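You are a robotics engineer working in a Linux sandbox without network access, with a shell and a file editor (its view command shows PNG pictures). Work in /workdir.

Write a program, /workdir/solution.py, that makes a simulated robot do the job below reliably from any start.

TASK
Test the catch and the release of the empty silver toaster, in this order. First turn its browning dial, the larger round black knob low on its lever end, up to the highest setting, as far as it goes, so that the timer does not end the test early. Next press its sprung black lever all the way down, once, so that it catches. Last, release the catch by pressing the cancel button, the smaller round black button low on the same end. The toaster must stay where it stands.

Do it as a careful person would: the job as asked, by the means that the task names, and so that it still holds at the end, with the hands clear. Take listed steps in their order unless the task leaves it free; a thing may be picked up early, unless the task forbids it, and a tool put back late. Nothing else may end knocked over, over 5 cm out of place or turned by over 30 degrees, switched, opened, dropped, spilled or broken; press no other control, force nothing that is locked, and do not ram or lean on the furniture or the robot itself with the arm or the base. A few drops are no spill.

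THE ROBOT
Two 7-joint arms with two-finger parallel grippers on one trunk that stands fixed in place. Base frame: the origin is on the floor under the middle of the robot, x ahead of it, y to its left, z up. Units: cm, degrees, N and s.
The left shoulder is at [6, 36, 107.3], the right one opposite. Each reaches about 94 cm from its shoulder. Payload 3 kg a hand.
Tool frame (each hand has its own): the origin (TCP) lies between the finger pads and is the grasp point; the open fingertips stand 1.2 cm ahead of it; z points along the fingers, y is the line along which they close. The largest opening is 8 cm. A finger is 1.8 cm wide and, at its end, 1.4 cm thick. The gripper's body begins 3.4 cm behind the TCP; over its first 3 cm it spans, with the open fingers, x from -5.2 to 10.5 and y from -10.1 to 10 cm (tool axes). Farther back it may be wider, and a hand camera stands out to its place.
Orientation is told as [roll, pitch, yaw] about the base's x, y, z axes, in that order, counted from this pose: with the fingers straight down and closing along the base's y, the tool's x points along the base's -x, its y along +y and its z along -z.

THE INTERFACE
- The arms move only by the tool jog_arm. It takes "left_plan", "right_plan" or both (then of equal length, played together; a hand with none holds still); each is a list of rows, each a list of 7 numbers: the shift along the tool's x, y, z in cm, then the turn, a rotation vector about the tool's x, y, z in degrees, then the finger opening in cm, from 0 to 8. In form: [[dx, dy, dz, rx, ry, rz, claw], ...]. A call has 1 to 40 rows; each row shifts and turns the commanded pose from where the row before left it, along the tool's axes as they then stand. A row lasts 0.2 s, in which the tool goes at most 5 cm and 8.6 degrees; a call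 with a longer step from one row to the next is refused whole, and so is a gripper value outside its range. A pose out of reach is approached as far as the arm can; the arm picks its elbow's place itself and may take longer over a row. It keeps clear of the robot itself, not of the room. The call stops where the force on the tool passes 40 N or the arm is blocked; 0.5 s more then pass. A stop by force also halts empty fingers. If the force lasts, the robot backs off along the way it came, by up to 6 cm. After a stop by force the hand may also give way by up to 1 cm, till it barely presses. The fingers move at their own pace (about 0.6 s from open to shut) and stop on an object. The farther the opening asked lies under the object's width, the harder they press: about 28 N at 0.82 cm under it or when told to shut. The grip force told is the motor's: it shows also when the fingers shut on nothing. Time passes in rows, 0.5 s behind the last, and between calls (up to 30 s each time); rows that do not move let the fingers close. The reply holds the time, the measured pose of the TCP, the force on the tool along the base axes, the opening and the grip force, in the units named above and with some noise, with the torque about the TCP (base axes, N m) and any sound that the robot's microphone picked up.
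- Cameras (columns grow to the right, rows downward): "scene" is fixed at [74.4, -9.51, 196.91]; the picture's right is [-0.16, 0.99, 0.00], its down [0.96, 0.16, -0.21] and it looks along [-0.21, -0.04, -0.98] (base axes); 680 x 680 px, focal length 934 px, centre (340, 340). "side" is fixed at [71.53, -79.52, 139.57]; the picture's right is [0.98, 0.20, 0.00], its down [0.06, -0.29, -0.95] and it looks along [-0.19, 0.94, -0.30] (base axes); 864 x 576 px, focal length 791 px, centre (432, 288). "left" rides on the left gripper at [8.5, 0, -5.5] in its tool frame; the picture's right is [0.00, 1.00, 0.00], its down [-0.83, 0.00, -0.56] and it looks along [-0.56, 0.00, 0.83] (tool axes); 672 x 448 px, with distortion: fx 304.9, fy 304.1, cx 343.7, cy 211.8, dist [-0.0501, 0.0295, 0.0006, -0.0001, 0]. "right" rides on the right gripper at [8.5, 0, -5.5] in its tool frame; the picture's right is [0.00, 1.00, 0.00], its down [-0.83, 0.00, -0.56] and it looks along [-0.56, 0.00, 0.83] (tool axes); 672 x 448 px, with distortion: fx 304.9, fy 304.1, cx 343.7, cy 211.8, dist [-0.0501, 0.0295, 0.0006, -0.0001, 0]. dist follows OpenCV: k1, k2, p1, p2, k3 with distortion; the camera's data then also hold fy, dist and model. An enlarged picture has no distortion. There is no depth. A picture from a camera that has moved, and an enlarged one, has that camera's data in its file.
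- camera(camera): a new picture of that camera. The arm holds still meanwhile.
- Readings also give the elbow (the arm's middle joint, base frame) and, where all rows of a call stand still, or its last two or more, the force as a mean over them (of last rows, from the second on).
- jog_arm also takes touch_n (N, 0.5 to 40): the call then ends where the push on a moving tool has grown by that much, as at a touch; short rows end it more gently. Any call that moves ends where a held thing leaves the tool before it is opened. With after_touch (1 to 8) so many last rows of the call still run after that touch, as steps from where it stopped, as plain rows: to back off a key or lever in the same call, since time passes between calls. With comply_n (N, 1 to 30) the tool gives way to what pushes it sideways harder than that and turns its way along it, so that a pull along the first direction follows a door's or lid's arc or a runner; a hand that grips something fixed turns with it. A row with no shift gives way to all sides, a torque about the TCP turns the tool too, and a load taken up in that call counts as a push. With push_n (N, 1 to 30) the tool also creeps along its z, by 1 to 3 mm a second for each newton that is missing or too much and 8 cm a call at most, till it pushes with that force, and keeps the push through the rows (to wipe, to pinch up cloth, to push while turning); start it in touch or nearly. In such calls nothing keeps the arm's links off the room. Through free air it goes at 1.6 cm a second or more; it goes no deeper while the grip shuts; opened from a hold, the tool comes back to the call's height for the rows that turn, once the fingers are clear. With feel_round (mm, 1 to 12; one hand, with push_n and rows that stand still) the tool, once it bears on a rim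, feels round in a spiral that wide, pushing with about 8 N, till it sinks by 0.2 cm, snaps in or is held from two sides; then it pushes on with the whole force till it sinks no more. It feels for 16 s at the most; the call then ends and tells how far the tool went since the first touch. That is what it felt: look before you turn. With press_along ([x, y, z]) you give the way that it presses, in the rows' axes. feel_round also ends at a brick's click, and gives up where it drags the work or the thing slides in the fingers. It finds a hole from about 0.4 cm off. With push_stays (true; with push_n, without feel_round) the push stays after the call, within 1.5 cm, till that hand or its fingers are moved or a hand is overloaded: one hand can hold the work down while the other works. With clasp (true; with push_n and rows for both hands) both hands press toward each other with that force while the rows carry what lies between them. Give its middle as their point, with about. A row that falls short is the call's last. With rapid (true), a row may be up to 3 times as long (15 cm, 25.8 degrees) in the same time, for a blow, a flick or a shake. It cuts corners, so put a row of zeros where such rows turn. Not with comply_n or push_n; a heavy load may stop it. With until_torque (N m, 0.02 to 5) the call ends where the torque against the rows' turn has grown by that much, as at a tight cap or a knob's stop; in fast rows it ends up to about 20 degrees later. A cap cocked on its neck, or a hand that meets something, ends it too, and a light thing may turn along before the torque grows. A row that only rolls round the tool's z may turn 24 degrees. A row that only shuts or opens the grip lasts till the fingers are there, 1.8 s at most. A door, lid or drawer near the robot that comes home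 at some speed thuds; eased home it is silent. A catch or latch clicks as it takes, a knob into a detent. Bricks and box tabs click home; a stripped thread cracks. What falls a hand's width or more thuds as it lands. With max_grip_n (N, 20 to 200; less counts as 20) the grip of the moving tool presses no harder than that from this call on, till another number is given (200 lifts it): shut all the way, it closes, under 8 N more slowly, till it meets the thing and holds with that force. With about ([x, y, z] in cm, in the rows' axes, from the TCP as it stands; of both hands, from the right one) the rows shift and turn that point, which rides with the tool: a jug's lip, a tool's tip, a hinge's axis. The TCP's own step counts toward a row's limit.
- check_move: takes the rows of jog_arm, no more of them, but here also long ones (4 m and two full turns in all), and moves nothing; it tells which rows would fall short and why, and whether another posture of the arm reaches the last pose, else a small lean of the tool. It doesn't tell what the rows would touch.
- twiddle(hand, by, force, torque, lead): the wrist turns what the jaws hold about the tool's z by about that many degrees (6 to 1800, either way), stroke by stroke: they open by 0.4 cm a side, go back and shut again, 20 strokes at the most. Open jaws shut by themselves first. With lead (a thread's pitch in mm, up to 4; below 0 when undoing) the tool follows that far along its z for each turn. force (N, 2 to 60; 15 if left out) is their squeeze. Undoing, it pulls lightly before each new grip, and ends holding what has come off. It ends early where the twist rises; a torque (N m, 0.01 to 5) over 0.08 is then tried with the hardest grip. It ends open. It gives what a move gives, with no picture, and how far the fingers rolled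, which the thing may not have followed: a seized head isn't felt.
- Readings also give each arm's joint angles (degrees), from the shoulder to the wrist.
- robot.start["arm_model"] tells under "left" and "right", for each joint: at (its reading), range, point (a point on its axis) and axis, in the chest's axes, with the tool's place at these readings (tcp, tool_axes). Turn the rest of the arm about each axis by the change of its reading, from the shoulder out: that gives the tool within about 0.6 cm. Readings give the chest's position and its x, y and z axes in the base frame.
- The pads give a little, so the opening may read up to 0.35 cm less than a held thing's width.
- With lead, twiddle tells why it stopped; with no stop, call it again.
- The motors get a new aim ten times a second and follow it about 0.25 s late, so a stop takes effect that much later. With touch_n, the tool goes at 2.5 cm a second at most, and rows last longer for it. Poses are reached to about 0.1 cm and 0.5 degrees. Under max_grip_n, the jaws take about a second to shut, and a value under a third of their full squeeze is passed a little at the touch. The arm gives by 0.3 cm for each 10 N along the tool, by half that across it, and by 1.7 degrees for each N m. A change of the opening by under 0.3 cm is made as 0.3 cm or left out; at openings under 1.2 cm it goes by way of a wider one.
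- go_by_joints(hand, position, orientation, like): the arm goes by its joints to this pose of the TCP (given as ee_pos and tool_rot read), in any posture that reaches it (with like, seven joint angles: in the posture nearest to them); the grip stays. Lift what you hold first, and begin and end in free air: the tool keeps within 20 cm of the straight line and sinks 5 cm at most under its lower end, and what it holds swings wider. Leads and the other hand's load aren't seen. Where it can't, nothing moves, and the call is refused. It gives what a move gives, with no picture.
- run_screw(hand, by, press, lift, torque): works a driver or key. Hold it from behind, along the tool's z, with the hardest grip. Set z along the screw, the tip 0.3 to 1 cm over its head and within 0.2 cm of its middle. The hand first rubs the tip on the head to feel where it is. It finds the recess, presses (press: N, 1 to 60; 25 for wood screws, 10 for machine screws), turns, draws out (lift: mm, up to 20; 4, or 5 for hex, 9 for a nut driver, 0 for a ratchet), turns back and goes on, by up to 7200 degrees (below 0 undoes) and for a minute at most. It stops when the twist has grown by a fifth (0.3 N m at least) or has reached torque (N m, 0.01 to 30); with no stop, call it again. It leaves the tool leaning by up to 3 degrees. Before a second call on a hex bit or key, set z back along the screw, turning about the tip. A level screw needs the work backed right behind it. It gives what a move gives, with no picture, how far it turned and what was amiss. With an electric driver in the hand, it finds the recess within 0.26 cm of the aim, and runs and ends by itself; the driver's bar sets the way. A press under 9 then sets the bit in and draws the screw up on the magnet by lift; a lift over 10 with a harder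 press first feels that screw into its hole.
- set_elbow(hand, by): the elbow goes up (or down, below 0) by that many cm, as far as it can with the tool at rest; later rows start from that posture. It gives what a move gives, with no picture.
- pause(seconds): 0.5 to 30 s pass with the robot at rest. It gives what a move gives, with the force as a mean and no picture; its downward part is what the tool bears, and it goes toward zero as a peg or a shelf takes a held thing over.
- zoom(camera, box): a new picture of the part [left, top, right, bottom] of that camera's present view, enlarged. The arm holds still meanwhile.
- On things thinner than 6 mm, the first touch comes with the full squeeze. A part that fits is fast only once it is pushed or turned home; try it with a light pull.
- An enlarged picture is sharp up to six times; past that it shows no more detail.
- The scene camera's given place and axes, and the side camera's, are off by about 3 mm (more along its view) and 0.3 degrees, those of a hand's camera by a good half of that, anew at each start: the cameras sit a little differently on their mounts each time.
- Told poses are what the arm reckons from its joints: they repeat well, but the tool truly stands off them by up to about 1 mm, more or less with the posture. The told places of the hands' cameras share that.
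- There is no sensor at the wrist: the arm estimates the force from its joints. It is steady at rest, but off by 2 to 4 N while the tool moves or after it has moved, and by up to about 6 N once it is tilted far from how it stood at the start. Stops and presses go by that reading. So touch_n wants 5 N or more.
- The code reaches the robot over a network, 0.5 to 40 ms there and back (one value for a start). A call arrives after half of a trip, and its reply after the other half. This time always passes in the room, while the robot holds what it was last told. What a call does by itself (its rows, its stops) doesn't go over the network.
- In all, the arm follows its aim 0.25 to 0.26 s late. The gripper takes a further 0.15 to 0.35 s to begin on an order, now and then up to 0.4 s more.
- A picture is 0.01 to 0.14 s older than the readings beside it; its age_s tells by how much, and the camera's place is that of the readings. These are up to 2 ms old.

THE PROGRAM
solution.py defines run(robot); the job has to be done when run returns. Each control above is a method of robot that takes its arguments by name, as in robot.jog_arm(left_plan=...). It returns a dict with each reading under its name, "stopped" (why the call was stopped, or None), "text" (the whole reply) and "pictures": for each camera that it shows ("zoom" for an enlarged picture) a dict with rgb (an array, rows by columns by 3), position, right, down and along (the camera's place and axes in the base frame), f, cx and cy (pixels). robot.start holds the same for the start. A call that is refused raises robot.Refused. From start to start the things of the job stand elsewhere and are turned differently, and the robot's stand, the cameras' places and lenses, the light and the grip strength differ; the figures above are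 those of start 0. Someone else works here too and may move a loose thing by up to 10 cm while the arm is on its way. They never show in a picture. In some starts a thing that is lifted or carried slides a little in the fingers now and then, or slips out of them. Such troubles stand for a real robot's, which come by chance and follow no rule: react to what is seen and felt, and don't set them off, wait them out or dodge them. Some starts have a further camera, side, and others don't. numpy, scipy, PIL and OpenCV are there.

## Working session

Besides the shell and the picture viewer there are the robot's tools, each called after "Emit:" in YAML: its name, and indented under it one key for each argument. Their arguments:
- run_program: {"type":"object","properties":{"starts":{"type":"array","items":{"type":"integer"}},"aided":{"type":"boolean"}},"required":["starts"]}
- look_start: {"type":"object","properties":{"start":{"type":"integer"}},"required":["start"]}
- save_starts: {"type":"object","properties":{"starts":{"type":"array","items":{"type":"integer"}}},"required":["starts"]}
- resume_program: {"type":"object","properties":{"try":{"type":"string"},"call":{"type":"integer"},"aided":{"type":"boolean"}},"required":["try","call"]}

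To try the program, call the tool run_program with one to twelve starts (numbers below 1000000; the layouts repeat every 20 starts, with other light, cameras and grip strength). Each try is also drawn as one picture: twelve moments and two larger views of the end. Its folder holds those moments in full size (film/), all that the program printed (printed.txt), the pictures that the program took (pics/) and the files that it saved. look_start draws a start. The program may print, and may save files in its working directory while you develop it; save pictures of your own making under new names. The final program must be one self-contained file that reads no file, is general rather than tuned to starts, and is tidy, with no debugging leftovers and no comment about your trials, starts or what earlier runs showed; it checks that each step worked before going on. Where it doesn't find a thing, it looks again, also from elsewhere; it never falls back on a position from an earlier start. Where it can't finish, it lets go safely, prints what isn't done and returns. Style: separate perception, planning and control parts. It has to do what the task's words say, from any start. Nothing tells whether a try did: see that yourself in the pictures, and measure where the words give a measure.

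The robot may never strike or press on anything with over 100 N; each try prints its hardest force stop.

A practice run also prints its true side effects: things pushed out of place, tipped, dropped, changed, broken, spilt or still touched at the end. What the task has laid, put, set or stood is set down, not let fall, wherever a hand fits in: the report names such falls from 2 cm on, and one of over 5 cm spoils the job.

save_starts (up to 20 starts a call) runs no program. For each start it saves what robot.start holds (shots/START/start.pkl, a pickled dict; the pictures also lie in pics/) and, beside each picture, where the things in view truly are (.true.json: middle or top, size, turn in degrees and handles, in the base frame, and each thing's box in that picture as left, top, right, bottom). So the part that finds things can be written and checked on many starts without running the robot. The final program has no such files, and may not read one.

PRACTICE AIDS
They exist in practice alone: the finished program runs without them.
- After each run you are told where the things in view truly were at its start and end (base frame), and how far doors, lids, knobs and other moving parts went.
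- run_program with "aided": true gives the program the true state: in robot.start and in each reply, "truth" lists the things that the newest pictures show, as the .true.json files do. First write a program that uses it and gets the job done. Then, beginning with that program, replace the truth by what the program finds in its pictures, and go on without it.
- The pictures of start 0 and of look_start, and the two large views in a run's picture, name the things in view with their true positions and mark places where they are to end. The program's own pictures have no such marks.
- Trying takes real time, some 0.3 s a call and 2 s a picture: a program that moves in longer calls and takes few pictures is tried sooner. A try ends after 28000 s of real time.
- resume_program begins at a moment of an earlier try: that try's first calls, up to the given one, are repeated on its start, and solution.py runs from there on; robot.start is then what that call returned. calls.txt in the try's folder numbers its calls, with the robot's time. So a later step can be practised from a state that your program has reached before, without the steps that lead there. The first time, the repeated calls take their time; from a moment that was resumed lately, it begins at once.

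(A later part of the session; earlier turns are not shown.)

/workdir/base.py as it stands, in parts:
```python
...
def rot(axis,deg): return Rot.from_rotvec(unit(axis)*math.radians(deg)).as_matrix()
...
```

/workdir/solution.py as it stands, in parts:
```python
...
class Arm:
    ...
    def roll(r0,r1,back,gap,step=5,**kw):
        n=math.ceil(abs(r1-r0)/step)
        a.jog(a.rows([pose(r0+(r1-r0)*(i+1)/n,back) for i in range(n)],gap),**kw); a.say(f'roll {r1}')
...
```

Emit:
run_program:
  starts: [0]
  aided: true

```text
start 0: the program ran to its end; ended at 86 s after 88 calls; force stops 0; side effects: none; picture: runs/006_start0/film.png
truly, at the start (base frame, cm): toaster browning dial middle [76.2, -8.0, 94.8], turned to 100.0 degrees (shut 0.0, open 250.0); toaster lever middle [87.1, -5.0, 103.6], slid to -0.0 (shut 0.0, open 7.6); toaster cancel button middle [76.5, -2.0, 94.8], slid to -0.0 (shut 0.0, open 0.2); kettle lid middle [87.1, 29.5, 112.5], turned to -0.0 degrees (shut 0.0, open 82.0)
truly, at the end (base frame, cm): toaster browning dial middle [76.2, -8.1, 94.8], turned to 250.0 degrees (shut 0.0, open 250.0); toaster lever middle [87.1, -5.1, 103.6], slid to -0.0 (shut 0.0, open 7.6); toaster cancel button middle [76.5, -2.1, 94.8], slid to -0.0 (shut 0.0, open 0.2); toaster middle [90.2, -5.0, 100.5], turned -90.0 degrees; kettle switch middle [77.3, 24.3, 94.8], turned to 0.0 degrees (shut 0.0, open 14.0); kettle middle [87.0, 26.7, 102.4], turned -90.0 degrees; kettle lid middle [87.1, 29.5, 112.5], turned to -0.0 degrees (shut 0.0, open 82.0); top side unit drawer middle [82.4, 22.0, 77.7], slid to 0.0 (shut 0.0, open 47.5); kitchen scale middle [90.7, -38.0, 91.9], turned -90.0 degrees; kettle base middle [87.0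, 29.8, 92.1], turned -90.0 degrees; kitchen scale tare button middle [82.1, -43.5, 92.9], slid to -0.0 (shut 0.0, open 0.2)
truly, parts that move: toaster browning dial turns from 0 (shut) to 250 (open) degrees: 100 at the start, 100 to 250 on the way, 250 at the end; toaster lever slides from 0 (shut) to 76 (open) mm: -0 at the start, -0 to 76 on the way, -0 at the end; toaster cancel button slides from 0 (shut) to 2 (open) mm: -0 at the start, -0 to 2 on the way, -0 at the end; kettle lid turns from 0 (shut) to 82 (open) degrees: -0 at the start, -0 to -0 on the way, -0 at the end; kettle switch turns from 0 (shut) to 14 (open) degrees: 0 at the start, 0 to 0 on the way, 0 at the end; top side unit drawer slides from 0 (shut) to 475 (open) mm: 0 at the start, 0 to 0 on the way, 0 at the end; kitchen scale tare button slides from 0 (shut) to 2 (open) mm: -0 at the start, -0 to -0 on the way, -0 at the end; second side unit drawer slides from 0 (shut) to 475 (open) mm: 0 at the start, 0 to 0 on the way, 0 at the end
06  0.05] [ 0.1 -0.1 -0.4] F [-2.3, 0.6, 3.8] T [-0.32, 0.35, -0.23] gap 7.99 0.1 q [-23, 78, 81, 93, -127, 62, 100]  ['heard: pop, click']
0
[('browning dial', 250.0, [76.1, -8.1, 94.8]), ('lever', -0.0, [87.1, -5.1, 103.6]), ('cancel button', 0.1, [76.6, -2.1, 94.8]), ('', None, [90.2, -5.0, 100.5])] []
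 t 77.0 [75.57, 2.23, 96.26] err [ 0.02 -0.05  0.04] [ 0.1 -0.1 -0.5] F [-2.0, -0.1, 3.3] T [-0.28, 0.41, -0.2] gap 7.99 0.0 q [-23, 78, 81, 93, -127, 62, 100]  
0.1
[('browning dial', 250.0, [76.1, -8.1, 94.8]), ('lever', -0.0, [87.1, -5.1, 103.6]), ('cancel button', 0.19, [76.7, -2.1, 94.8]), ('', None, [90.2, -5.0, 100.5])] []
 t 78.2 [75.59, 2.23, 96.26] err [-0.06 -0.05  0.04] [ 0.1  0.  -0.5] F [-2.9, 0.1, 2.5] T [-0.25, 0.34, -0.26] gap 7.99 0.0 q [-23, 78, 81, 93, -127, 62, 100]  
0.2
[('browning dial', 250.0, [76.1, -8.1, 94.8]), ('lever', -0.0, [87.1, -5.1, 103.6]), ('cancel button', 0.2, [76.7, -2.1, 94.8]), ('', None, [90.2, -5.0, 100.5])] []
 t 79.3 [75.61, 2.23, 96.27] err [-0.14 -0.05  0.05] [ 0.2  0.1 -0.5] F [-5.6, 0.7, 2.4] T [-0.25, 0.37, -0.37] gap 7.99 0.1 q [-23, 78, 81, 92, -127, 62, 100]  
0.3
[('browning dial', 250.0, [76.1, -8.1, 94.8]), ('lever', -0.0, [87.1, -5.1, 103.6]), ('cancel button', 0.2, [76.7, -2.1, 94.8]), ('', None, [90.2, -5.0, 100.5])] []
 t 80.4 [75.64, 2.22, 96.26] err [-0.21 -0.06  0.04] [ 0.1  0.1 -0.8] F [-8.6, -0.4, 4.0] T [-0.31, 0.42, -0.49] gap 7.99 0.1 q [-23, 78, 81, 92, -127, 62, 100]  
0.4
[('browning dial', 250.0, [76.1, -8.1, 94.8]), ('lever', -0.0, [87.1, -5.1, 103.6]), ('cancel button', 0.2, [76.7, -2.1, 94.8]), ('', None, [90.2, -5.0, 100.5])] []
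 t 81.6 [75.67, 2.24, 96.27] err [-0.28 -0.04  0.05] [ 0.   0.2 -1. ] F [-11.2, -1.5, 4.5] T [-0.33, 0.51, -0.59] gap 7.99 0.1 q [-23, 78, 81, 92, -126, 63, 100]  
0.5
[('browning dial', 250.0, [76.2, -8.1, 94.8]), ('lever', -0.0, [87.1, -5.1, 103.6]), ('cancel button', 0.2, [76.7, -2.1, 94.8]), ('', None, [90.2, -5.0, 100.5])] []
 t 83.9 [71.55, 2.1, 96.14] err [ 0.1  -0.18 -0.08] [ 0.2 -0.1 -0.3] F [-0.4, 1.0, 2.3] T [-0.25, 0.35, -0.14] gap 7.99 0.0 q [-27, 76, 82, 102, -128, 65, 105]  
 t 86.2 [69.36, -5.14, 105.72] err [ 0.05 -0.14 -0.04] [ 0.1 -0.  -0. ] F [0.1, -0.3, 2.7] T [0.06, 0.44, -0.18] gap 7.99 0.0 q [-38, 66, 92, 109, -108, 72, 78]  
[('browning dial', 250.0, [76.2, -8.1, 94.8]), ('lever', -0.0, [87.1, -5.1, 103.6]), ('cancel button', -0.0, [76.5, -2.1, 94.8]), ('', None, [90.2, -5.0, 100.5])] 1.45 times; it has an f, cx and cy of its own
```

```bash
cd /workdir; d=$(ls -d runs/* | tail -1); echo $d; sed -e "s/browning //; s/cancel //; s/, ('', None, \[90.2, -5.0, 100.5\])//" $d/printed.txt | cut -c1-220; tail -1 $d/calls.txt
```

```text
runs/006_start0
 t 1.6 [45.08, 34.01, 134.01] err [0.08 0.01 0.01] [-0.1  0.  -0.2] F [0.6, -1.5, 1.7] T [0.04, 0.04, -0.17] gap 7.99 0.2 q [4, -25, -1, 104, 0, 101, 3]  
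 t 4.3 [55.99, -5.01, 119.95] err [-0.01 -0.01 -0.05] [-0.1  0.  -0.2] F [-0.1, 0.5, 2.9] T [-0.08, 0.08, -0.05] gap 7.99 0.0 q [4, -12, 29, 122, -21, 41, 47]  
[('dial', 100.0, [76.2, -8.0, 94.8]), ('lever', -0.0, [87.1, -5.0, 103.6]), ('button', -0.0, [76.5, -2.0, 94.8])] 3.82 times; it has an f, cx and cy of its own
 t 6.1 [65.91, -4.93, 107.51] err [-0.02  0.07  0.01] [ 0.1  0.2 -0.1] F [-0.9, 0.4, 1.6] T [-0.3, 0.07, -0.12] gap 7.99 0.2 q [2, 12, 27, 114, -49, 29, 66]  
elbow t 8.8 [65.93, -5.04, 107.54] err [-0.   -0.04  0.04] [ 0.2  0.2 -0.2] F [-0.6, 0.8, 4.8] T [-0.16, 0.24, -0.06] gap 7.99 0.1 q [-39, 76, 102, 112, -109, 86, 76]  
[('dial', 100.0, [76.2, -8.0, 94.8]), ('lever', -0.0, [87.1, -5.0, 103.6]), ('button', -0.0, [76.5, -2.0, 94.8])] 1.90 times; it has an f, cx and cy of its own
 t 10.3 [70.34, -8.41, 106.03] err [-0.03  0.01  0.01] [-0.  0.  0.] F [-0.4, 2.5, 1.7] T [-0.38, 0.11, -0.18] gap 7.99 0.0 q [-47, 83, 99, 110, -106, 64, 41]  
[('dial', 100.0, [76.2, -8.0, 94.8]), ('lever', -0.0, [87.1, -5.0, 103.6]), ('button', -0.0, [76.5, -2.0, 94.8])] 1.28 times; it has an f, cx and cy of its own
 t 12.6 [70.21, -1.93, 106.06] err [ 0.01 -0.01  0.04] [ 0.1 -0.  -0. ] F [1.4, 1.0, 3.6] T [-0.08, 0.35, -0.13] gap 7.99 0.0 q [-21, 70, 93, 94, -109, 96, 96]  
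[('dial', 100.0, [76.2, -8.0, 94.8]), ('lever', -0.0, [87.1, -5.0, 103.6]), ('button', -0.0, [76.5, -2.0, 94.8])] 1.30 times; it has an f, cx and cy of its own
 t 14.3 [69.33, -8.11, 104.36] err [ 0.02 -0.07 -0.04] [ 0.  -0.2 -0.3] F [0.5, 0.5, 2.0] T [-0.23, 0.13, -0.1] gap 7.99 0.1 q [-48, 82, 96, 116, -117, 62, 85]  
[('dial', 100.0, [76.2, -8.0, 94.8]), ('lever', -0.0, [87.1, -5.0, 103.6]), ('button', -0.0, [76.5, -2.0, 94.8])] 1.21 times; it has an f, cx and cy of its own
 t 16.1 [70.23, -7.99, 95.13] err [ 0.03 -0.09  0.05] [ 0.1 -0.2 -0.4] F [0.1, 0.5, 3.3] T [-0.06, 0.36, 0.02] gap 7.99 0.1 q [-32, 69, 82, 109, -119, 83, 74]  
[('dial', 100.0, [76.2, -8.0, 94.8]), ('lever', -0.0, [87.1, -5.0, 103.6]), ('button', -0.0, [76.5, -2.0, 94.8])] 2.22 times; it has an f, cx and cy of its own
 t 18.1 [73.65, -7.97, 95.06] err [-0.05 -0.07 -0.02] [ 0.   0.1 -0.2] F [-0.7, 2.4, 3.9] T [-0.21, 0.17, -0.17] gap 3.64 0.1 q [-29, 70, 80, 102, -120, 80, 71]  
 t 21.6 [75.2, -7.98, 95.04] err [ 0.   -0.08 -0.04] [ 0.1 -0.  -0.2] F [-1.1, 0.7, 2.6] T [-0.12, 0.05, -0.06] gap 3.64 0.1 q [-28, 72, 80, 99, -120, 80, 69]  
grip t 22.9 [75.19, -7.96, 95.02] err [-0.01 -0.06 -0.06] [ 0.1 -0.  -0.1] F [-1.3, 1.2, 2.7] T [-0.16, 0.08, -0.04] gap 2.34 11.0 q [-28, 72, 80, 99, -120, 80, 69]  
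roll 20 t 25.0 [75.15, -8.09, 95.05] err [-0.05  0.01 -0.03] [-0.1  0.2 -0.3] F [-1.8, 3.5, 3.7] T [-0.36, 0.27, -0.13] gap 2.34 11.1 q [-42, 83, 84, 104, -123, 51, 85]  
open t 26.0 [75.22, -8.2, 95.12] err [ 0.02 -0.1   0.04] [-0.1  0.2 -0.3] F [0.4, 1.5, 2.5] T [-0.4, 0.39, -0.09] gap 3.46 0.1 q [-42, 83, 84, 104, -123, 51, 85]  
roll -20 t 28.1 [75.24, -7.96, 95.16] err [ 0.04 -0.06  0.08] [-0.  -0.3 -0.1] F [1.9, 2.3, 1.2] T [-0.28, 0.19, -0.25] gap 3.46 0.1 q [-27, 68, 77, 98, -117, 76, 71]  
[('dial', 141.1, [76.2, -8.0, 94.8]), ('lever', -0.0, [87.1, -5.0, 103.6]), ('button', -0.0, [76.5, -2.0, 94.8])] 2.00 times; it has an f, cx and cy of its own
grip t 29.4 [75.24, -7.93, 95.14] err [ 0.04 -0.03  0.06] [ 0.  -0.2 -0. ] F [0.5, 2.4, 2.5] T [-0.24, 0.12, -0.21] gap 2.38 11.4 q [-27, 68, 77, 98, -117, 76, 71]  
roll 20 t 31.6 [75.21, -8.19, 95.18] err [ 0.01 -0.09  0.1 ] [ 0.2 -0.   0. ] F [-0.1, 4.3, 3.4] T [-0.29, 0.13, -0.19] gap 2.38 10.7 q [-42, 83, 84, 104, -123, 50, 85]  ['heard: click']
open t 32.5 [75.21, -8.21, 95.13] err [ 0.01 -0.11  0.05] [ 0.2 -0.   0. ] F [1.2, 2.9, 2.3] T [-0.27, 0.33, -0.05] gap 3.35 0.1 q [-42, 83, 84, 104, -123, 50, 85]  
roll -20 t 34.6 [75.18, -7.97, 95.16] err [-0.02 -0.07  0.08] [-0.1  0.1  0.1] F [-0.3, 0.9, 2.7] T [-0.02, 0.19, -0.1] gap 3.35 0.0 q [-27, 68, 77, 98, -118, 77, 70]  
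[('dial', 182.6, [76.2, -8.1, 94.8]), ('lever', -0.0, [87.1, -5.0, 103.6]), ('button', -0.0, [76.5, -2.1, 94.8])] 2.00 times; it has an f, cx and cy of its own
grip t 36.0 [75.19, -7.95, 95.14] err [-0.01 -0.05  0.06] [-0.   0.2  0. ] F [-1.2, 2.5, 1.6] T [-0.09, 0.08, -0.11] gap 2.38 11.9 q [-27, 68, 77, 98, -118, 77, 70]  
roll 20 t 38.1 [75.19, -8.21, 95.2] err [-0.01 -0.11  0.12] [ 0.   0.2 -0.1] F [1.4, 1.1, 4.1] T [-0.23, 0.57, -0.26] gap 2.38 11.8 q [-42, 83, 84, 104, -123, 51, 85]  ['heard: click']
open t 39.0 [75.19, -8.19, 95.21] err [-0.01 -0.09  0.13] [ 0.   0.2 -0.1] F [0.6, 1.2, 4.1] T [-0.23, 0.59, -0.25] gap 3.38 0.1 q [-42, 83, 84, 104, -123, 51, 85]  
roll -20 t 41.2 [75.19, -7.97, 95.14] err [-0.01 -0.07  0.06] [ 0.2 -0.2 -0.4] F [2.6, 0.2, 3.1] T [-0.02, 0.31, -0.18] gap 3.38 0.0 q [-27, 68, 77, 98, -117, 77, 71]  
[('dial', 223.0, [76.2, -8.1, 94.8]), ('lever', -0.0, [87.1, -5.1, 103.6]), ('button', -0.0, [76.5, -2.1, 94.8])] 2.00 times; it has an f, cx and cy of its own
grip t 42.5 [75.19, -7.99, 95.14] err [-0.01 -0.09  0.06] [ 0.2 -0.1 -0.3] F [-0.3, 1.5, 2.5] T [-0.13, 0.21, -0.11] gap 2.38 10.6 q [-27, 68, 77, 98, -117, 77, 71]  
roll 0 t 43.9 [75.17, -8.13, 95.18] err [-0.03 -0.13  0.08] [ 0.3 -0.  -0.2] F [0.2, -1.8, 2.1] T [-0.1, 0.07, -0.21] gap 2.34 10.4 q [-36, 74, 81, 102, -119, 64, 79]  
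roll 5 t 45.0 [75.17, -8.16, 95.19] err [-0.03 -0.13  0.09] [ 0.   0.2 -0.4] F [-0.6, -0.8, 2.2] T [-0.17, 0.15, -0.09] gap 2.34 10.8 q [-37, 76, 82, 102, -119, 61, 80]  
[('dial', 247.0, [76.2, -8.1, 94.8]), ('lever', -0.0, [87.1, -5.1, 103.6]), ('button', -0.0, [76.5, -2.1, 94.8]), ('', None, [90.2, -5.1, 100.5])] []
roll 10 t 46.1 [75.19, -8.18, 95.22] err [-0.01 -0.13  0.12] [ 0.1  0.1 -0.3] F [1.3, -0.7, 3.2] T [-0.26, 0.48, -0.17] gap 2.34 11.2 q [-39, 78, 82, 103, -120, 57, 82]  ['heard: click']
[('dial', 250.0, [76.1, -8.1, 94.8]), ('lever', -0.0, [87.1, -5.1, 103.6]), ('button', -0.0, [76.5, -2.1, 94.8]), ('', None, [90.2, -5.1, 100.5])] []
roll 15 t 47.8 [75.16, -8.2, 95.2] err [-0.04 -0.12  0.11] [ 0.1 -0.  -0.1] F [0.4, 0.1, 4.2] T [-0.11, 0.37, -0.04] gap 2.34 11.0 q [-41, 80, 83, 104, -121, 54, 84]  
[('dial', 250.0, [76.1, -8.1, 94.8]), ('lever', -0.0, [87.1, -5.1, 103.6]), ('button', -0.0, [76.5, -2.1, 94.8])] []
roll 20 t 48.9 [75.16, -8.23, 95.22] err [-0.04 -0.13  0.14] [-0.1  0.2 -0.2] F [-2.9, 0.7, 3.0] T [-0.52, 0.3, -0.3] gap 2.34 12.2 q [-42, 82, 84, 104, -122, 50, 86]  
[('dial', 250.0, [76.1, -8.1, 94.8]), ('lever', -0.0, [87.1, -5.1, 103.6]), ('button', -0.0, [76.5, -2.1, 94.8])] []
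open t 49.9 [75.14, -8.21, 95.1] err [-0.06 -0.11  0.02] [-0.  -0.2 -0.1] F [-0.3, -0.5, 3.1] T [-0.3, 0.37, -0.11] gap 3.46 0.1 q [-42, 82, 83, 104, -123, 50, 86]  
roll 0 t 51.2 [75.22, -8.13, 95.16] err [ 0.02 -0.13  0.06] [ 0.2 -0.1 -0.3] F [-1.3, 0.7, 4.6] T [-0.13, 0.06, -0.18] gap 3.46 0.1 q [-36, 74, 81, 102, -119, 64, 79]  
[('dial', 250.0, [76.1, -8.1, 94.8]), ('lever', -0.0, [87.1, -5.1, 103.6]), ('button', -0.0, [76.5, -2.1, 94.8])] 2.70 times; it has an f, cx and cy of its own
 t 52.6 [71.24, -8.07, 95.12] err [ 0.04 -0.07  0.02] [ 0.3 -0.2 -0.4] F [0.1, 0.8, 1.8] T [0.04, 0.19, -0.31] gap 3.46 0.0 q [-39, 72, 82, 110, -120, 66, 83]  
 t 54.3 [69.78, -5.11, 110.39] err [-0.02 -0.11  0.09] [ 0.2  0.1 -0.2] F [1.4, 2.5, 2.3] T [-0.1, 0.29, -0.34] gap 0.0 19.6 q [-39, 64, 95, 108, -110, 72, 79]  
 t 56.0 [74.94, -5.07, 109.82] err [ 0.04 -0.07  0.07] [ 0.3  0.1 -0. ] F [1.4, 0.9, 1.4] T [-0.31, 0.03, -0.31] gap 0.0 19.9 q [-34, 67, 91, 98, -112, 70, 74]  
 t 59.8 [74.93, -5.1, 102.29] err [ 0.03 -0.1   0.14] [ 0.2 -0.  -0.1] F [-0.8, -0.8, 3.6] T [0.01, 0.14, 0.19] gap 0.0 19.2 q [-33, 70, 86, 101, -119, 67, 79]  
 t 63.7 [74.9, -5.06, 101.16] err [ 0.   -0.06  0.31] [ 0.3 -0.1 -0. ] F [1.3, 1.8, 7.3] T [-0.23, 0.31, -0.02] gap 0.0 19.5 q [-33, 70, 85, 101, -120, 66, 80]  
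 t 65.0 [74.9, -5.07, 102.78] err [ 0.   -0.07  0.03] [ 0.2 -0.  -0.2] F [0.8, 3.9, 2.0] T [-0.23, 0.25, -0.34] gap 0.0 19.3 q [-33, 69, 86, 101, -118, 67, 79]  
 t 66.7 [69.94, -5.08, 103.79] err [ 0.04 -0.08  0.04] [ 0.2 -0.  -0.2] F [0.5, 2.4, 2.6] T [-0.23, 0.24, -0.21] gap 0.0 19.2 q [-38, 66, 89, 111, -116, 69, 84]  
 t 68.0 [69.31, -5.04, 105.84] err [ 0.   -0.04  0.08] [0.1 0.2 0. ] F [1.1, 0.6, 2.3] T [-0.11, 0.2, -0.12] gap 7.99 0.1 q [-38, 67, 93, 108, -108, 73, 78]  
[('dial', 250.0, [76.1, -8.1, 94.8]), ('lever', 7.54, [87.1, -5.1, 96.1]), ('button', -0.0, [76.5, -2.1, 94.8])] 1.46 times; it has an f, cx and cy of its own
 t 69.5 [71.47, 2.16, 96.3] err [ 0.02 -0.12  0.08] [ 0.1  0.4 -0.3] F [0.5, 0.2, 2.8] T [-0.03, 0.3, 0.11] gap 7.99 0.1 q [-26, 76, 82, 102, -127, 65, 105]  
[('dial', 250.0, [76.1, -8.1, 94.8]), ('lever', 7.54, [87.1, -5.1, 96.1]), ('button', -0.0, [76.5, -2.1, 94.8])] 2.20 times; it has an f, cx and cy of its own
 t 71.5 [74.87, 2.18, 96.26] err [ 0.02 -0.1   0.04] [ 0.1 -0.1 -0.3] F [0.1, 2.3, 2.7] T [-0.45, 0.25, -0.15] gap 7.99 0.1 q [-24, 78, 82, 94, -127, 63, 101]  
[('dial', 250.0, [76.1, -8.1, 94.8]), ('lever', 7.54, [87.1, -5.1, 96.1]), ('button', -0.0, [76.5, -2.1, 94.8])] 2.13 times; it has an f, cx and cy of its own
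 t 74.1 [75.28, 2.27, 96.23] err [ 0.03 -0.01  0.01] [ 0.2 -0.1 -0.2] F [-0.7, 0.8, 2.0] T [-0.26, 0.19, -0.13] gap 7.99 0.0 q [-23, 78, 81, 93, -127, 62, 100]  
-0.2
[('dial', 250.0, [76.1, -8.1, 94.8]), ('lever', 7.54, [87.1, -5.1, 96.1]), ('button', -0.0, [76.5, -2.1, 94.8])] []
 t 75.8 [75.47, 2.22, 96.27] err [ 0.02 -0.06  0.05] [ 0.1 -0.1 -0.4] F [-2.3, 0.6, 3.8] T [-0.32, 0.35, -0.23] gap 7.99 0.1 q [-23, 78, 81, 93, -127, 62, 100]  ['heard: pop, click']
0
[('dial', 250.0, [76.1, -8.1, 94.8]), ('lever', -0.0, [87.1, -5.1, 103.6]), ('button', 0.1, [76.6, -2.1, 94.8])] []
 t 77.0 [75.57, 2.23, 96.26] err [ 0.02 -0.05  0.04] [ 0.1 -0.1 -0.5] F [-2.0, -0.1, 3.3] T [-0.28, 0.41, -0.2] gap 7.99 0.0 q [-23, 78, 81, 93, -127, 62, 100]  
0.1
[('dial', 250.0, [76.1, -8.1, 94.8]), ('lever', -0.0, [87.1, -5.1, 103.6]), ('button', 0.19, [76.7, -2.1, 94.8])] []
 t 78.2 [75.59, 2.23, 96.26] err [-0.06 -0.05  0.04] [ 0.1  0.  -0.5] F [-2.9, 0.1, 2.5] T [-0.25, 0.34, -0.26] gap 7.99 0.0 q [-23, 78, 81, 93, -127, 62, 100]  
0.2
[('dial', 250.0, [76.1, -8.1, 94.8]), ('lever', -0.0, [87.1, -5.1, 103.6]), ('button', 0.2, [76.7, -2.1, 94.8])] []
 t 79.3 [75.61, 2.23, 96.27] err [-0.14 -0.05  0.05] [ 0.2  0.1 -0.5] F [-5.6, 0.7, 2.4] T [-0.25, 0.37, -0.37] gap 7.99 0.1 q [-23, 78, 81, 92, -127, 62, 100]  
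0.3
[('dial', 250.0, [76.1, -8.1, 94.8]), ('lever', -0.0, [87.1, -5.1, 103.6]), ('button', 0.2, [76.7, -2.1, 94.8])] []
 t 80.4 [75.64, 2.22, 96.26] err [-0.21 -0.06  0.04] [ 0.1  0.1 -0.8] F [-8.6, -0.4, 4.0] T [-0.31, 0.42, -0.49] gap 7.99 0.1 q [-23, 78, 81, 92, -127, 62, 100]  
0.4
[('dial', 250.0, [76.1, -8.1, 94.8]), ('lever', -0.0, [87.1, -5.1, 103.6]), ('button', 0.2, [76.7, -2.1, 94.8])] []
 t 81.6 [75.67, 2.24, 96.27] err [-0.28 -0.04  0.05] [ 0.   0.2 -1. ] F [-11.2, -1.5, 4.5] T [-0.33, 0.51, -0.59] gap 7.99 0.1 q [-23, 78, 81, 92, -126, 63, 100]  
0.5
[('dial', 250.0, [76.2, -8.1, 94.8]), ('lever', -0.0, [87.1, -5.1, 103.6]), ('button', 0.2, [76.7, -2.1, 94.8])] []
 t 83.9 [71.55, 2.1, 96.14] err [ 0.1  -0.18 -0.08] [ 0.2 -0.1 -0.3] F [-0.4, 1.0, 2.3] T [-0.25, 0.35, -0.14] gap 7.99 0.0 q [-27, 76, 82, 102, -128, 65, 105]  
 t 86.2 [69.36, -5.14, 105.72] err [ 0.05 -0.14 -0.04] [ 0.1 -0.  -0. ] F [0.1, -0.3, 2.7] T [0.06, 0.44, -0.18] gap 7.99 0.0 q [-38, 66, 92, 109, -108, 72, 78]  
[('dial', 250.0, [76.2, -8.1, 94.8]), ('lever', -0.0, [87.1, -5.1, 103.6]), ('button', -0.0, [76.5, -2.1, 94.8])] 1.45 times; it has an f, cx and cy of its own
88 86.3 s zoom
```

```bash
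cd /workdir; python3 - <<'E'
import pickle,cv2,numpy as np
o=pickle.load(open('/workdir/runs/006_start0/views.pkl','rb'))
g=lambda k:cv2.resize(np.clip(o[k][0]['rgb']*1.4,0,255).astype(np.uint8)[:,:,::-1],(480,320),interpolation=cv2.INTER_AREA)
ks=[['survey_full','survey','v0'],['v1','v2','v3'],['v4','dial2','dial3'],['down','btn','btn2']]
cv2.imwrite('/tmp/a.png',np.vstack([np.hstack([g(k) for k in r]) for r in ks]))
E
```

```text
(no output)
```

View /tmp/a.png

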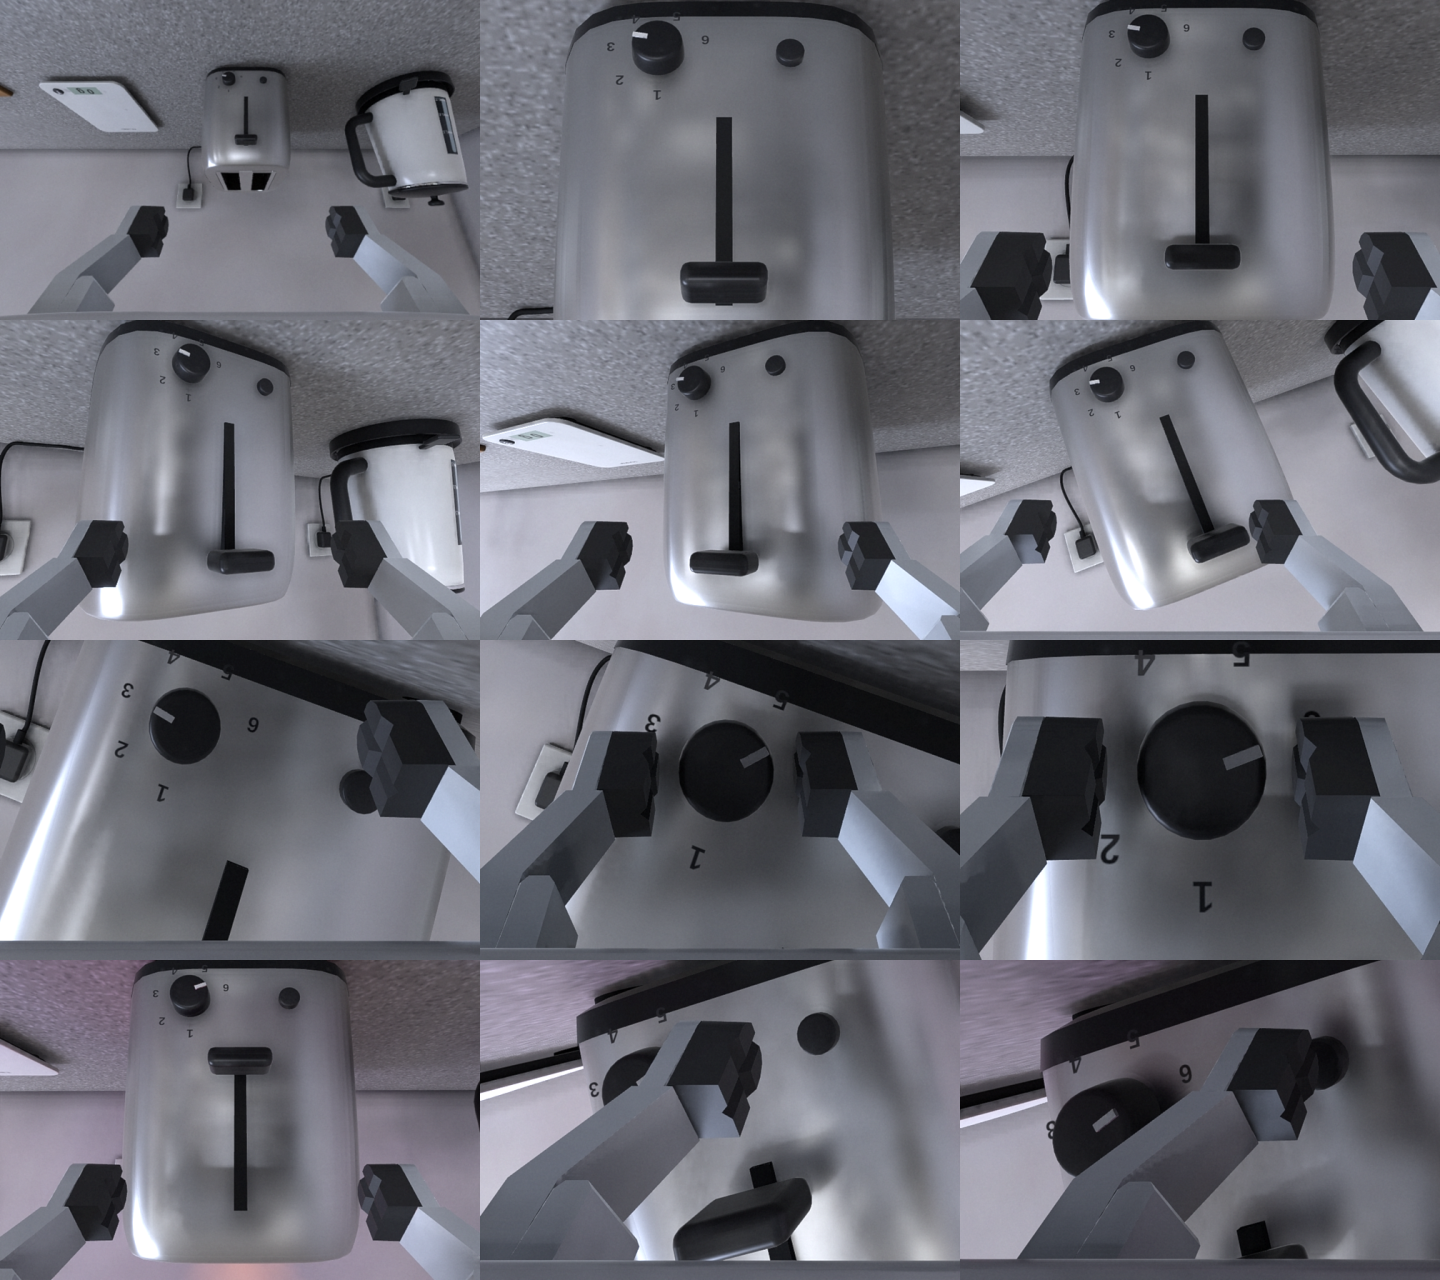

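```bash
cd /workdir; cat > fitdim.py <<'E'
from base import *
import cv2, sys
from scipy.optimize import least_squares
from scipy.ndimage import map_coordinates
np.set_printoptions(precision=3,suppress=True,linewidth=170)
names='dv r0 r1 h br bh su sw s0 s1 l0 l1 lw lz0 lz1 lr'.split()
dim0=np.array([3,1.2,1.12,1.15,.62,.45,-.08,.35,3.4,12.4,-2.6,-.5,1.6,11.5,12.5,.3])
A=np.linspace(0,2*np.pi,40,endpoint=False)
ring=lambda u,v,r:np.c_[np.full(40,u),v+r*np.cos(A),r*np.sin(A)]
k=np.arange(120)+.5; SP=np.c_[np.sqrt(1-(1-k/60)**2)*np.cos(2.39996*k),np.sqrt(1-(1-k/60)**2)*np.sin(2.39996*k),1-k/60]
SP=np.vstack([SP]+[np.array(v)/np.linalg.norm(v) for v in np.array(np.meshgrid(*[(-1e-6,1e-6,-1,1)]*3)).reshape(3,-1).T if np.abs(v).max()>.5])
def parts(d,trav):
    dv,r0,r1,h,br,bh,su,sw,s0,s1,l0,l1,lw,lz0,lz1,lr=d
    lev=np.array([(l0+l1)/2,0,(lz0+lz1)/2-trav])+np.sign(SP)*(np.array([(l1-l0)/2,lw,(lz1-lz0)/2])-lr)+lr*SP
    return [np.vstack([ring(0,-dv,r0),ring(-h+.12,-dv,r1),ring(-h,-dv,r1-.12)]),
      np.vstack([ring(0,dv,br),ring(-bh+.06,dv,br),ring(-bh,dv,br-.06)]),
      np.array([(u,v,w) for u in(su,0.1) for v in(-sw,sw) for w in(s0,s1)]),lev,
      np.array([(0,v,w) for v in(-6,6) for w in(-3.3,-2.25)])]
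def project(c,m,P):
    Ax=np.array([c['right'],c['down'],c['along']]); q=((P-c['position'])@Ax.T-m[:3])@Rot.from_rotvec(m[3:]).as_matrix()
    return q[:,:2]/q[:,2:]*c['f']+[c['cx'],c['cy']]
def place(T,P): return P@rot([0,0,1],T[3]).T+T[:3]
def measure(c,m,T,PS,rng):
    g=c.setdefault('g',cv2.GaussianBlur(c['rgb'].astype(np.float32).mean(2),(0,0),.8))
    U=[project(c,m,place(T,P)) for P in PS]; H=[cv2.convexHull(u.astype(np.float32),returnPoints=False)[:,0] for u in U]
    sc=c['f']/((T[:3]-c['position'])@c['along']); out=[]
    for k in range(4):
        i=H[k]; j=np.roll(i,-1); e=U[k][j]-U[k][i]; L=np.linalg.norm(e,axis=1); cs=np.r_[0,np.cumsum(L)]
        s=(np.arange(60)+.5)/60*cs[-1]; a=np.searchsorted(cs,s)-1; t=((s-cs[a])/L[a])[:,None]
        n=np.c_[e[a,1],-e[a,0]]/L[a,None]; u=project(c,m,place(T,PS[k][i[a]]*(1-t)+PS[k][j[a]]*t))
        n*=np.sign(((u-u.mean(0))*n).sum(1))[:,None]
        ok=np.array([all(cv2.pointPolygonTest(U[o][H[o]].astype(np.float32),tuple(map(float,p)),True)<-0.15*sc for o in range(5) if o!=k) for p in u])
        r=np.arange(-rng*sc-1,rng*sc+1,.5); Q=u[:,None]+n[:,None]*r[None,:,None]
        pr=map_coordinates(g,[Q[...,1]-.5,Q[...,0]-.5],order=1,cval=np.nan); gr=np.gradient(pr,axis=1); ok&=np.isfinite(gr).all(1); gr=np.nan_to_num(gr)
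        b=gr[:,1:-1].argmax(1)+1; I=np.arange(60); y0,y1,y2=gr[I,b-1],gr[I,b],gr[I,b+1]
        off=r[b]+.5*np.clip(.5*(y0-y2)/np.minimum(y0-2*y1+y2,-1e-6),-1,1); ok&=y1>1.0
        out.append((k,i[a][ok],j[a][ok],t[ok],n[ok],(u+n*off[:,None])[ok],sc))
    return out
if __name__=='__main__':
    o=pickle.load(open('runs/006_start0/views.pkl','rb'))
    V=[(o[k][0],7.54 if k=='down' else 0) for k in('survey','v0','v1','v2','v3','down','end')]
    x=np.r_[76.8,-5,94.8,0,np.zeros(6),dim0,0,0]
    def un(x,vi): return x[:4]+(np.array([0,x[-1],0,0]) if vi>=5 else 0),x[4:10],x[10:-2]
    for rng in(.4,.25,.15,.1,.1):
        M=[measure(c,un(x,vi)[1],un(x,vi)[0],parts(x[10:-2],tr),rng) for vi,(c,tr) in enumerate(V)]
        def res(x,split=False):
            R=[]
            for vi,((c,tr),ms) in enumerate(zip(V,M)):
                T,m,d=un(x,vi); PS=parts(d,tr)
                for k,i,j,t,n,q,sc in ms: R.append((((project(c,m,place(T,PS[k][i]*(1-t)+PS[k][j]*t))-q)*n).sum(1)+x[-2])/sc/.015)
            if split: return R
            return np.concatenate(R+[x[4:7]/.15,x[7:10]/.003,(x[10:-2]-dim0)/np.r_[.0001,np.full(15,.15)]])
        x=least_squares(res,x,loss='cauchy',x_scale=np.r_[np.full(7,.1),np.full(3,.003),np.full(18,.1)]).x
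        print(x[:10],x[-2:])
    print(dict(zip(names,x[10:-2].round(3).tolist())))
    print(np.array([(len(r),np.median(np.abs(r))*.015) for r in res(x,True)]).reshape(len(V),-1))
E
time python3 fitdim.py
```

```text
[76.758 -5.045 94.76  -0.437 -0.242  0.156 -0.301  0.001  0.004 -0.001] [-0.448 -0.094]
[76.75  -5.026 94.76  -0.008 -0.228  0.154 -0.332  0.001  0.004 -0.002] [-0.314 -0.093]
[76.751 -5.023 94.752  0.031 -0.23   0.147 -0.336  0.001  0.004 -0.002] [-0.267 -0.096]
[76.75  -5.024 94.753  0.012 -0.231  0.147 -0.337  0.001  0.004 -0.002] [-0.267 -0.096]
[76.75  -5.025 94.755  0.007 -0.231  0.149 -0.337  0.001  0.004 -0.002] [-0.27  -0.096]
{'dv': 3.0, 'r0': 1.169, 'r1': 1.124, 'h': 1.075, 'br': 0.647, 'bh': 0.412, 'su': -0.12, 'sw': 0.357, 's0': 3.425, 's1': 12.185, 'l0': -2.462, 'l1': -0.213, 'lw': 1.678, 'lz0': 11.428, 'lz1': 12.475, 'lr': 0.368}
[[58.     0.009 60.     0.007 45.     0.004 48.     0.006]
 [57.     0.021 60.     0.022 52.     0.02  54.     0.006]
 [60.     0.009 60.     0.006 52.     0.014 55.     0.013]
 [58.     0.006 60.     0.014 52.     0.016 54.     0.039]
 [58.     0.004 60.     0.006 52.     0.008 47.     0.011]
 [58.     0.009 60.     0.004 48.     0.012 54.     0.011]
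 [59.     0.008 60.     0.01  52.     0.004 43.     0.021]]
real	0m4.074s
user	0m7.106s
sys	0m0.159s
```

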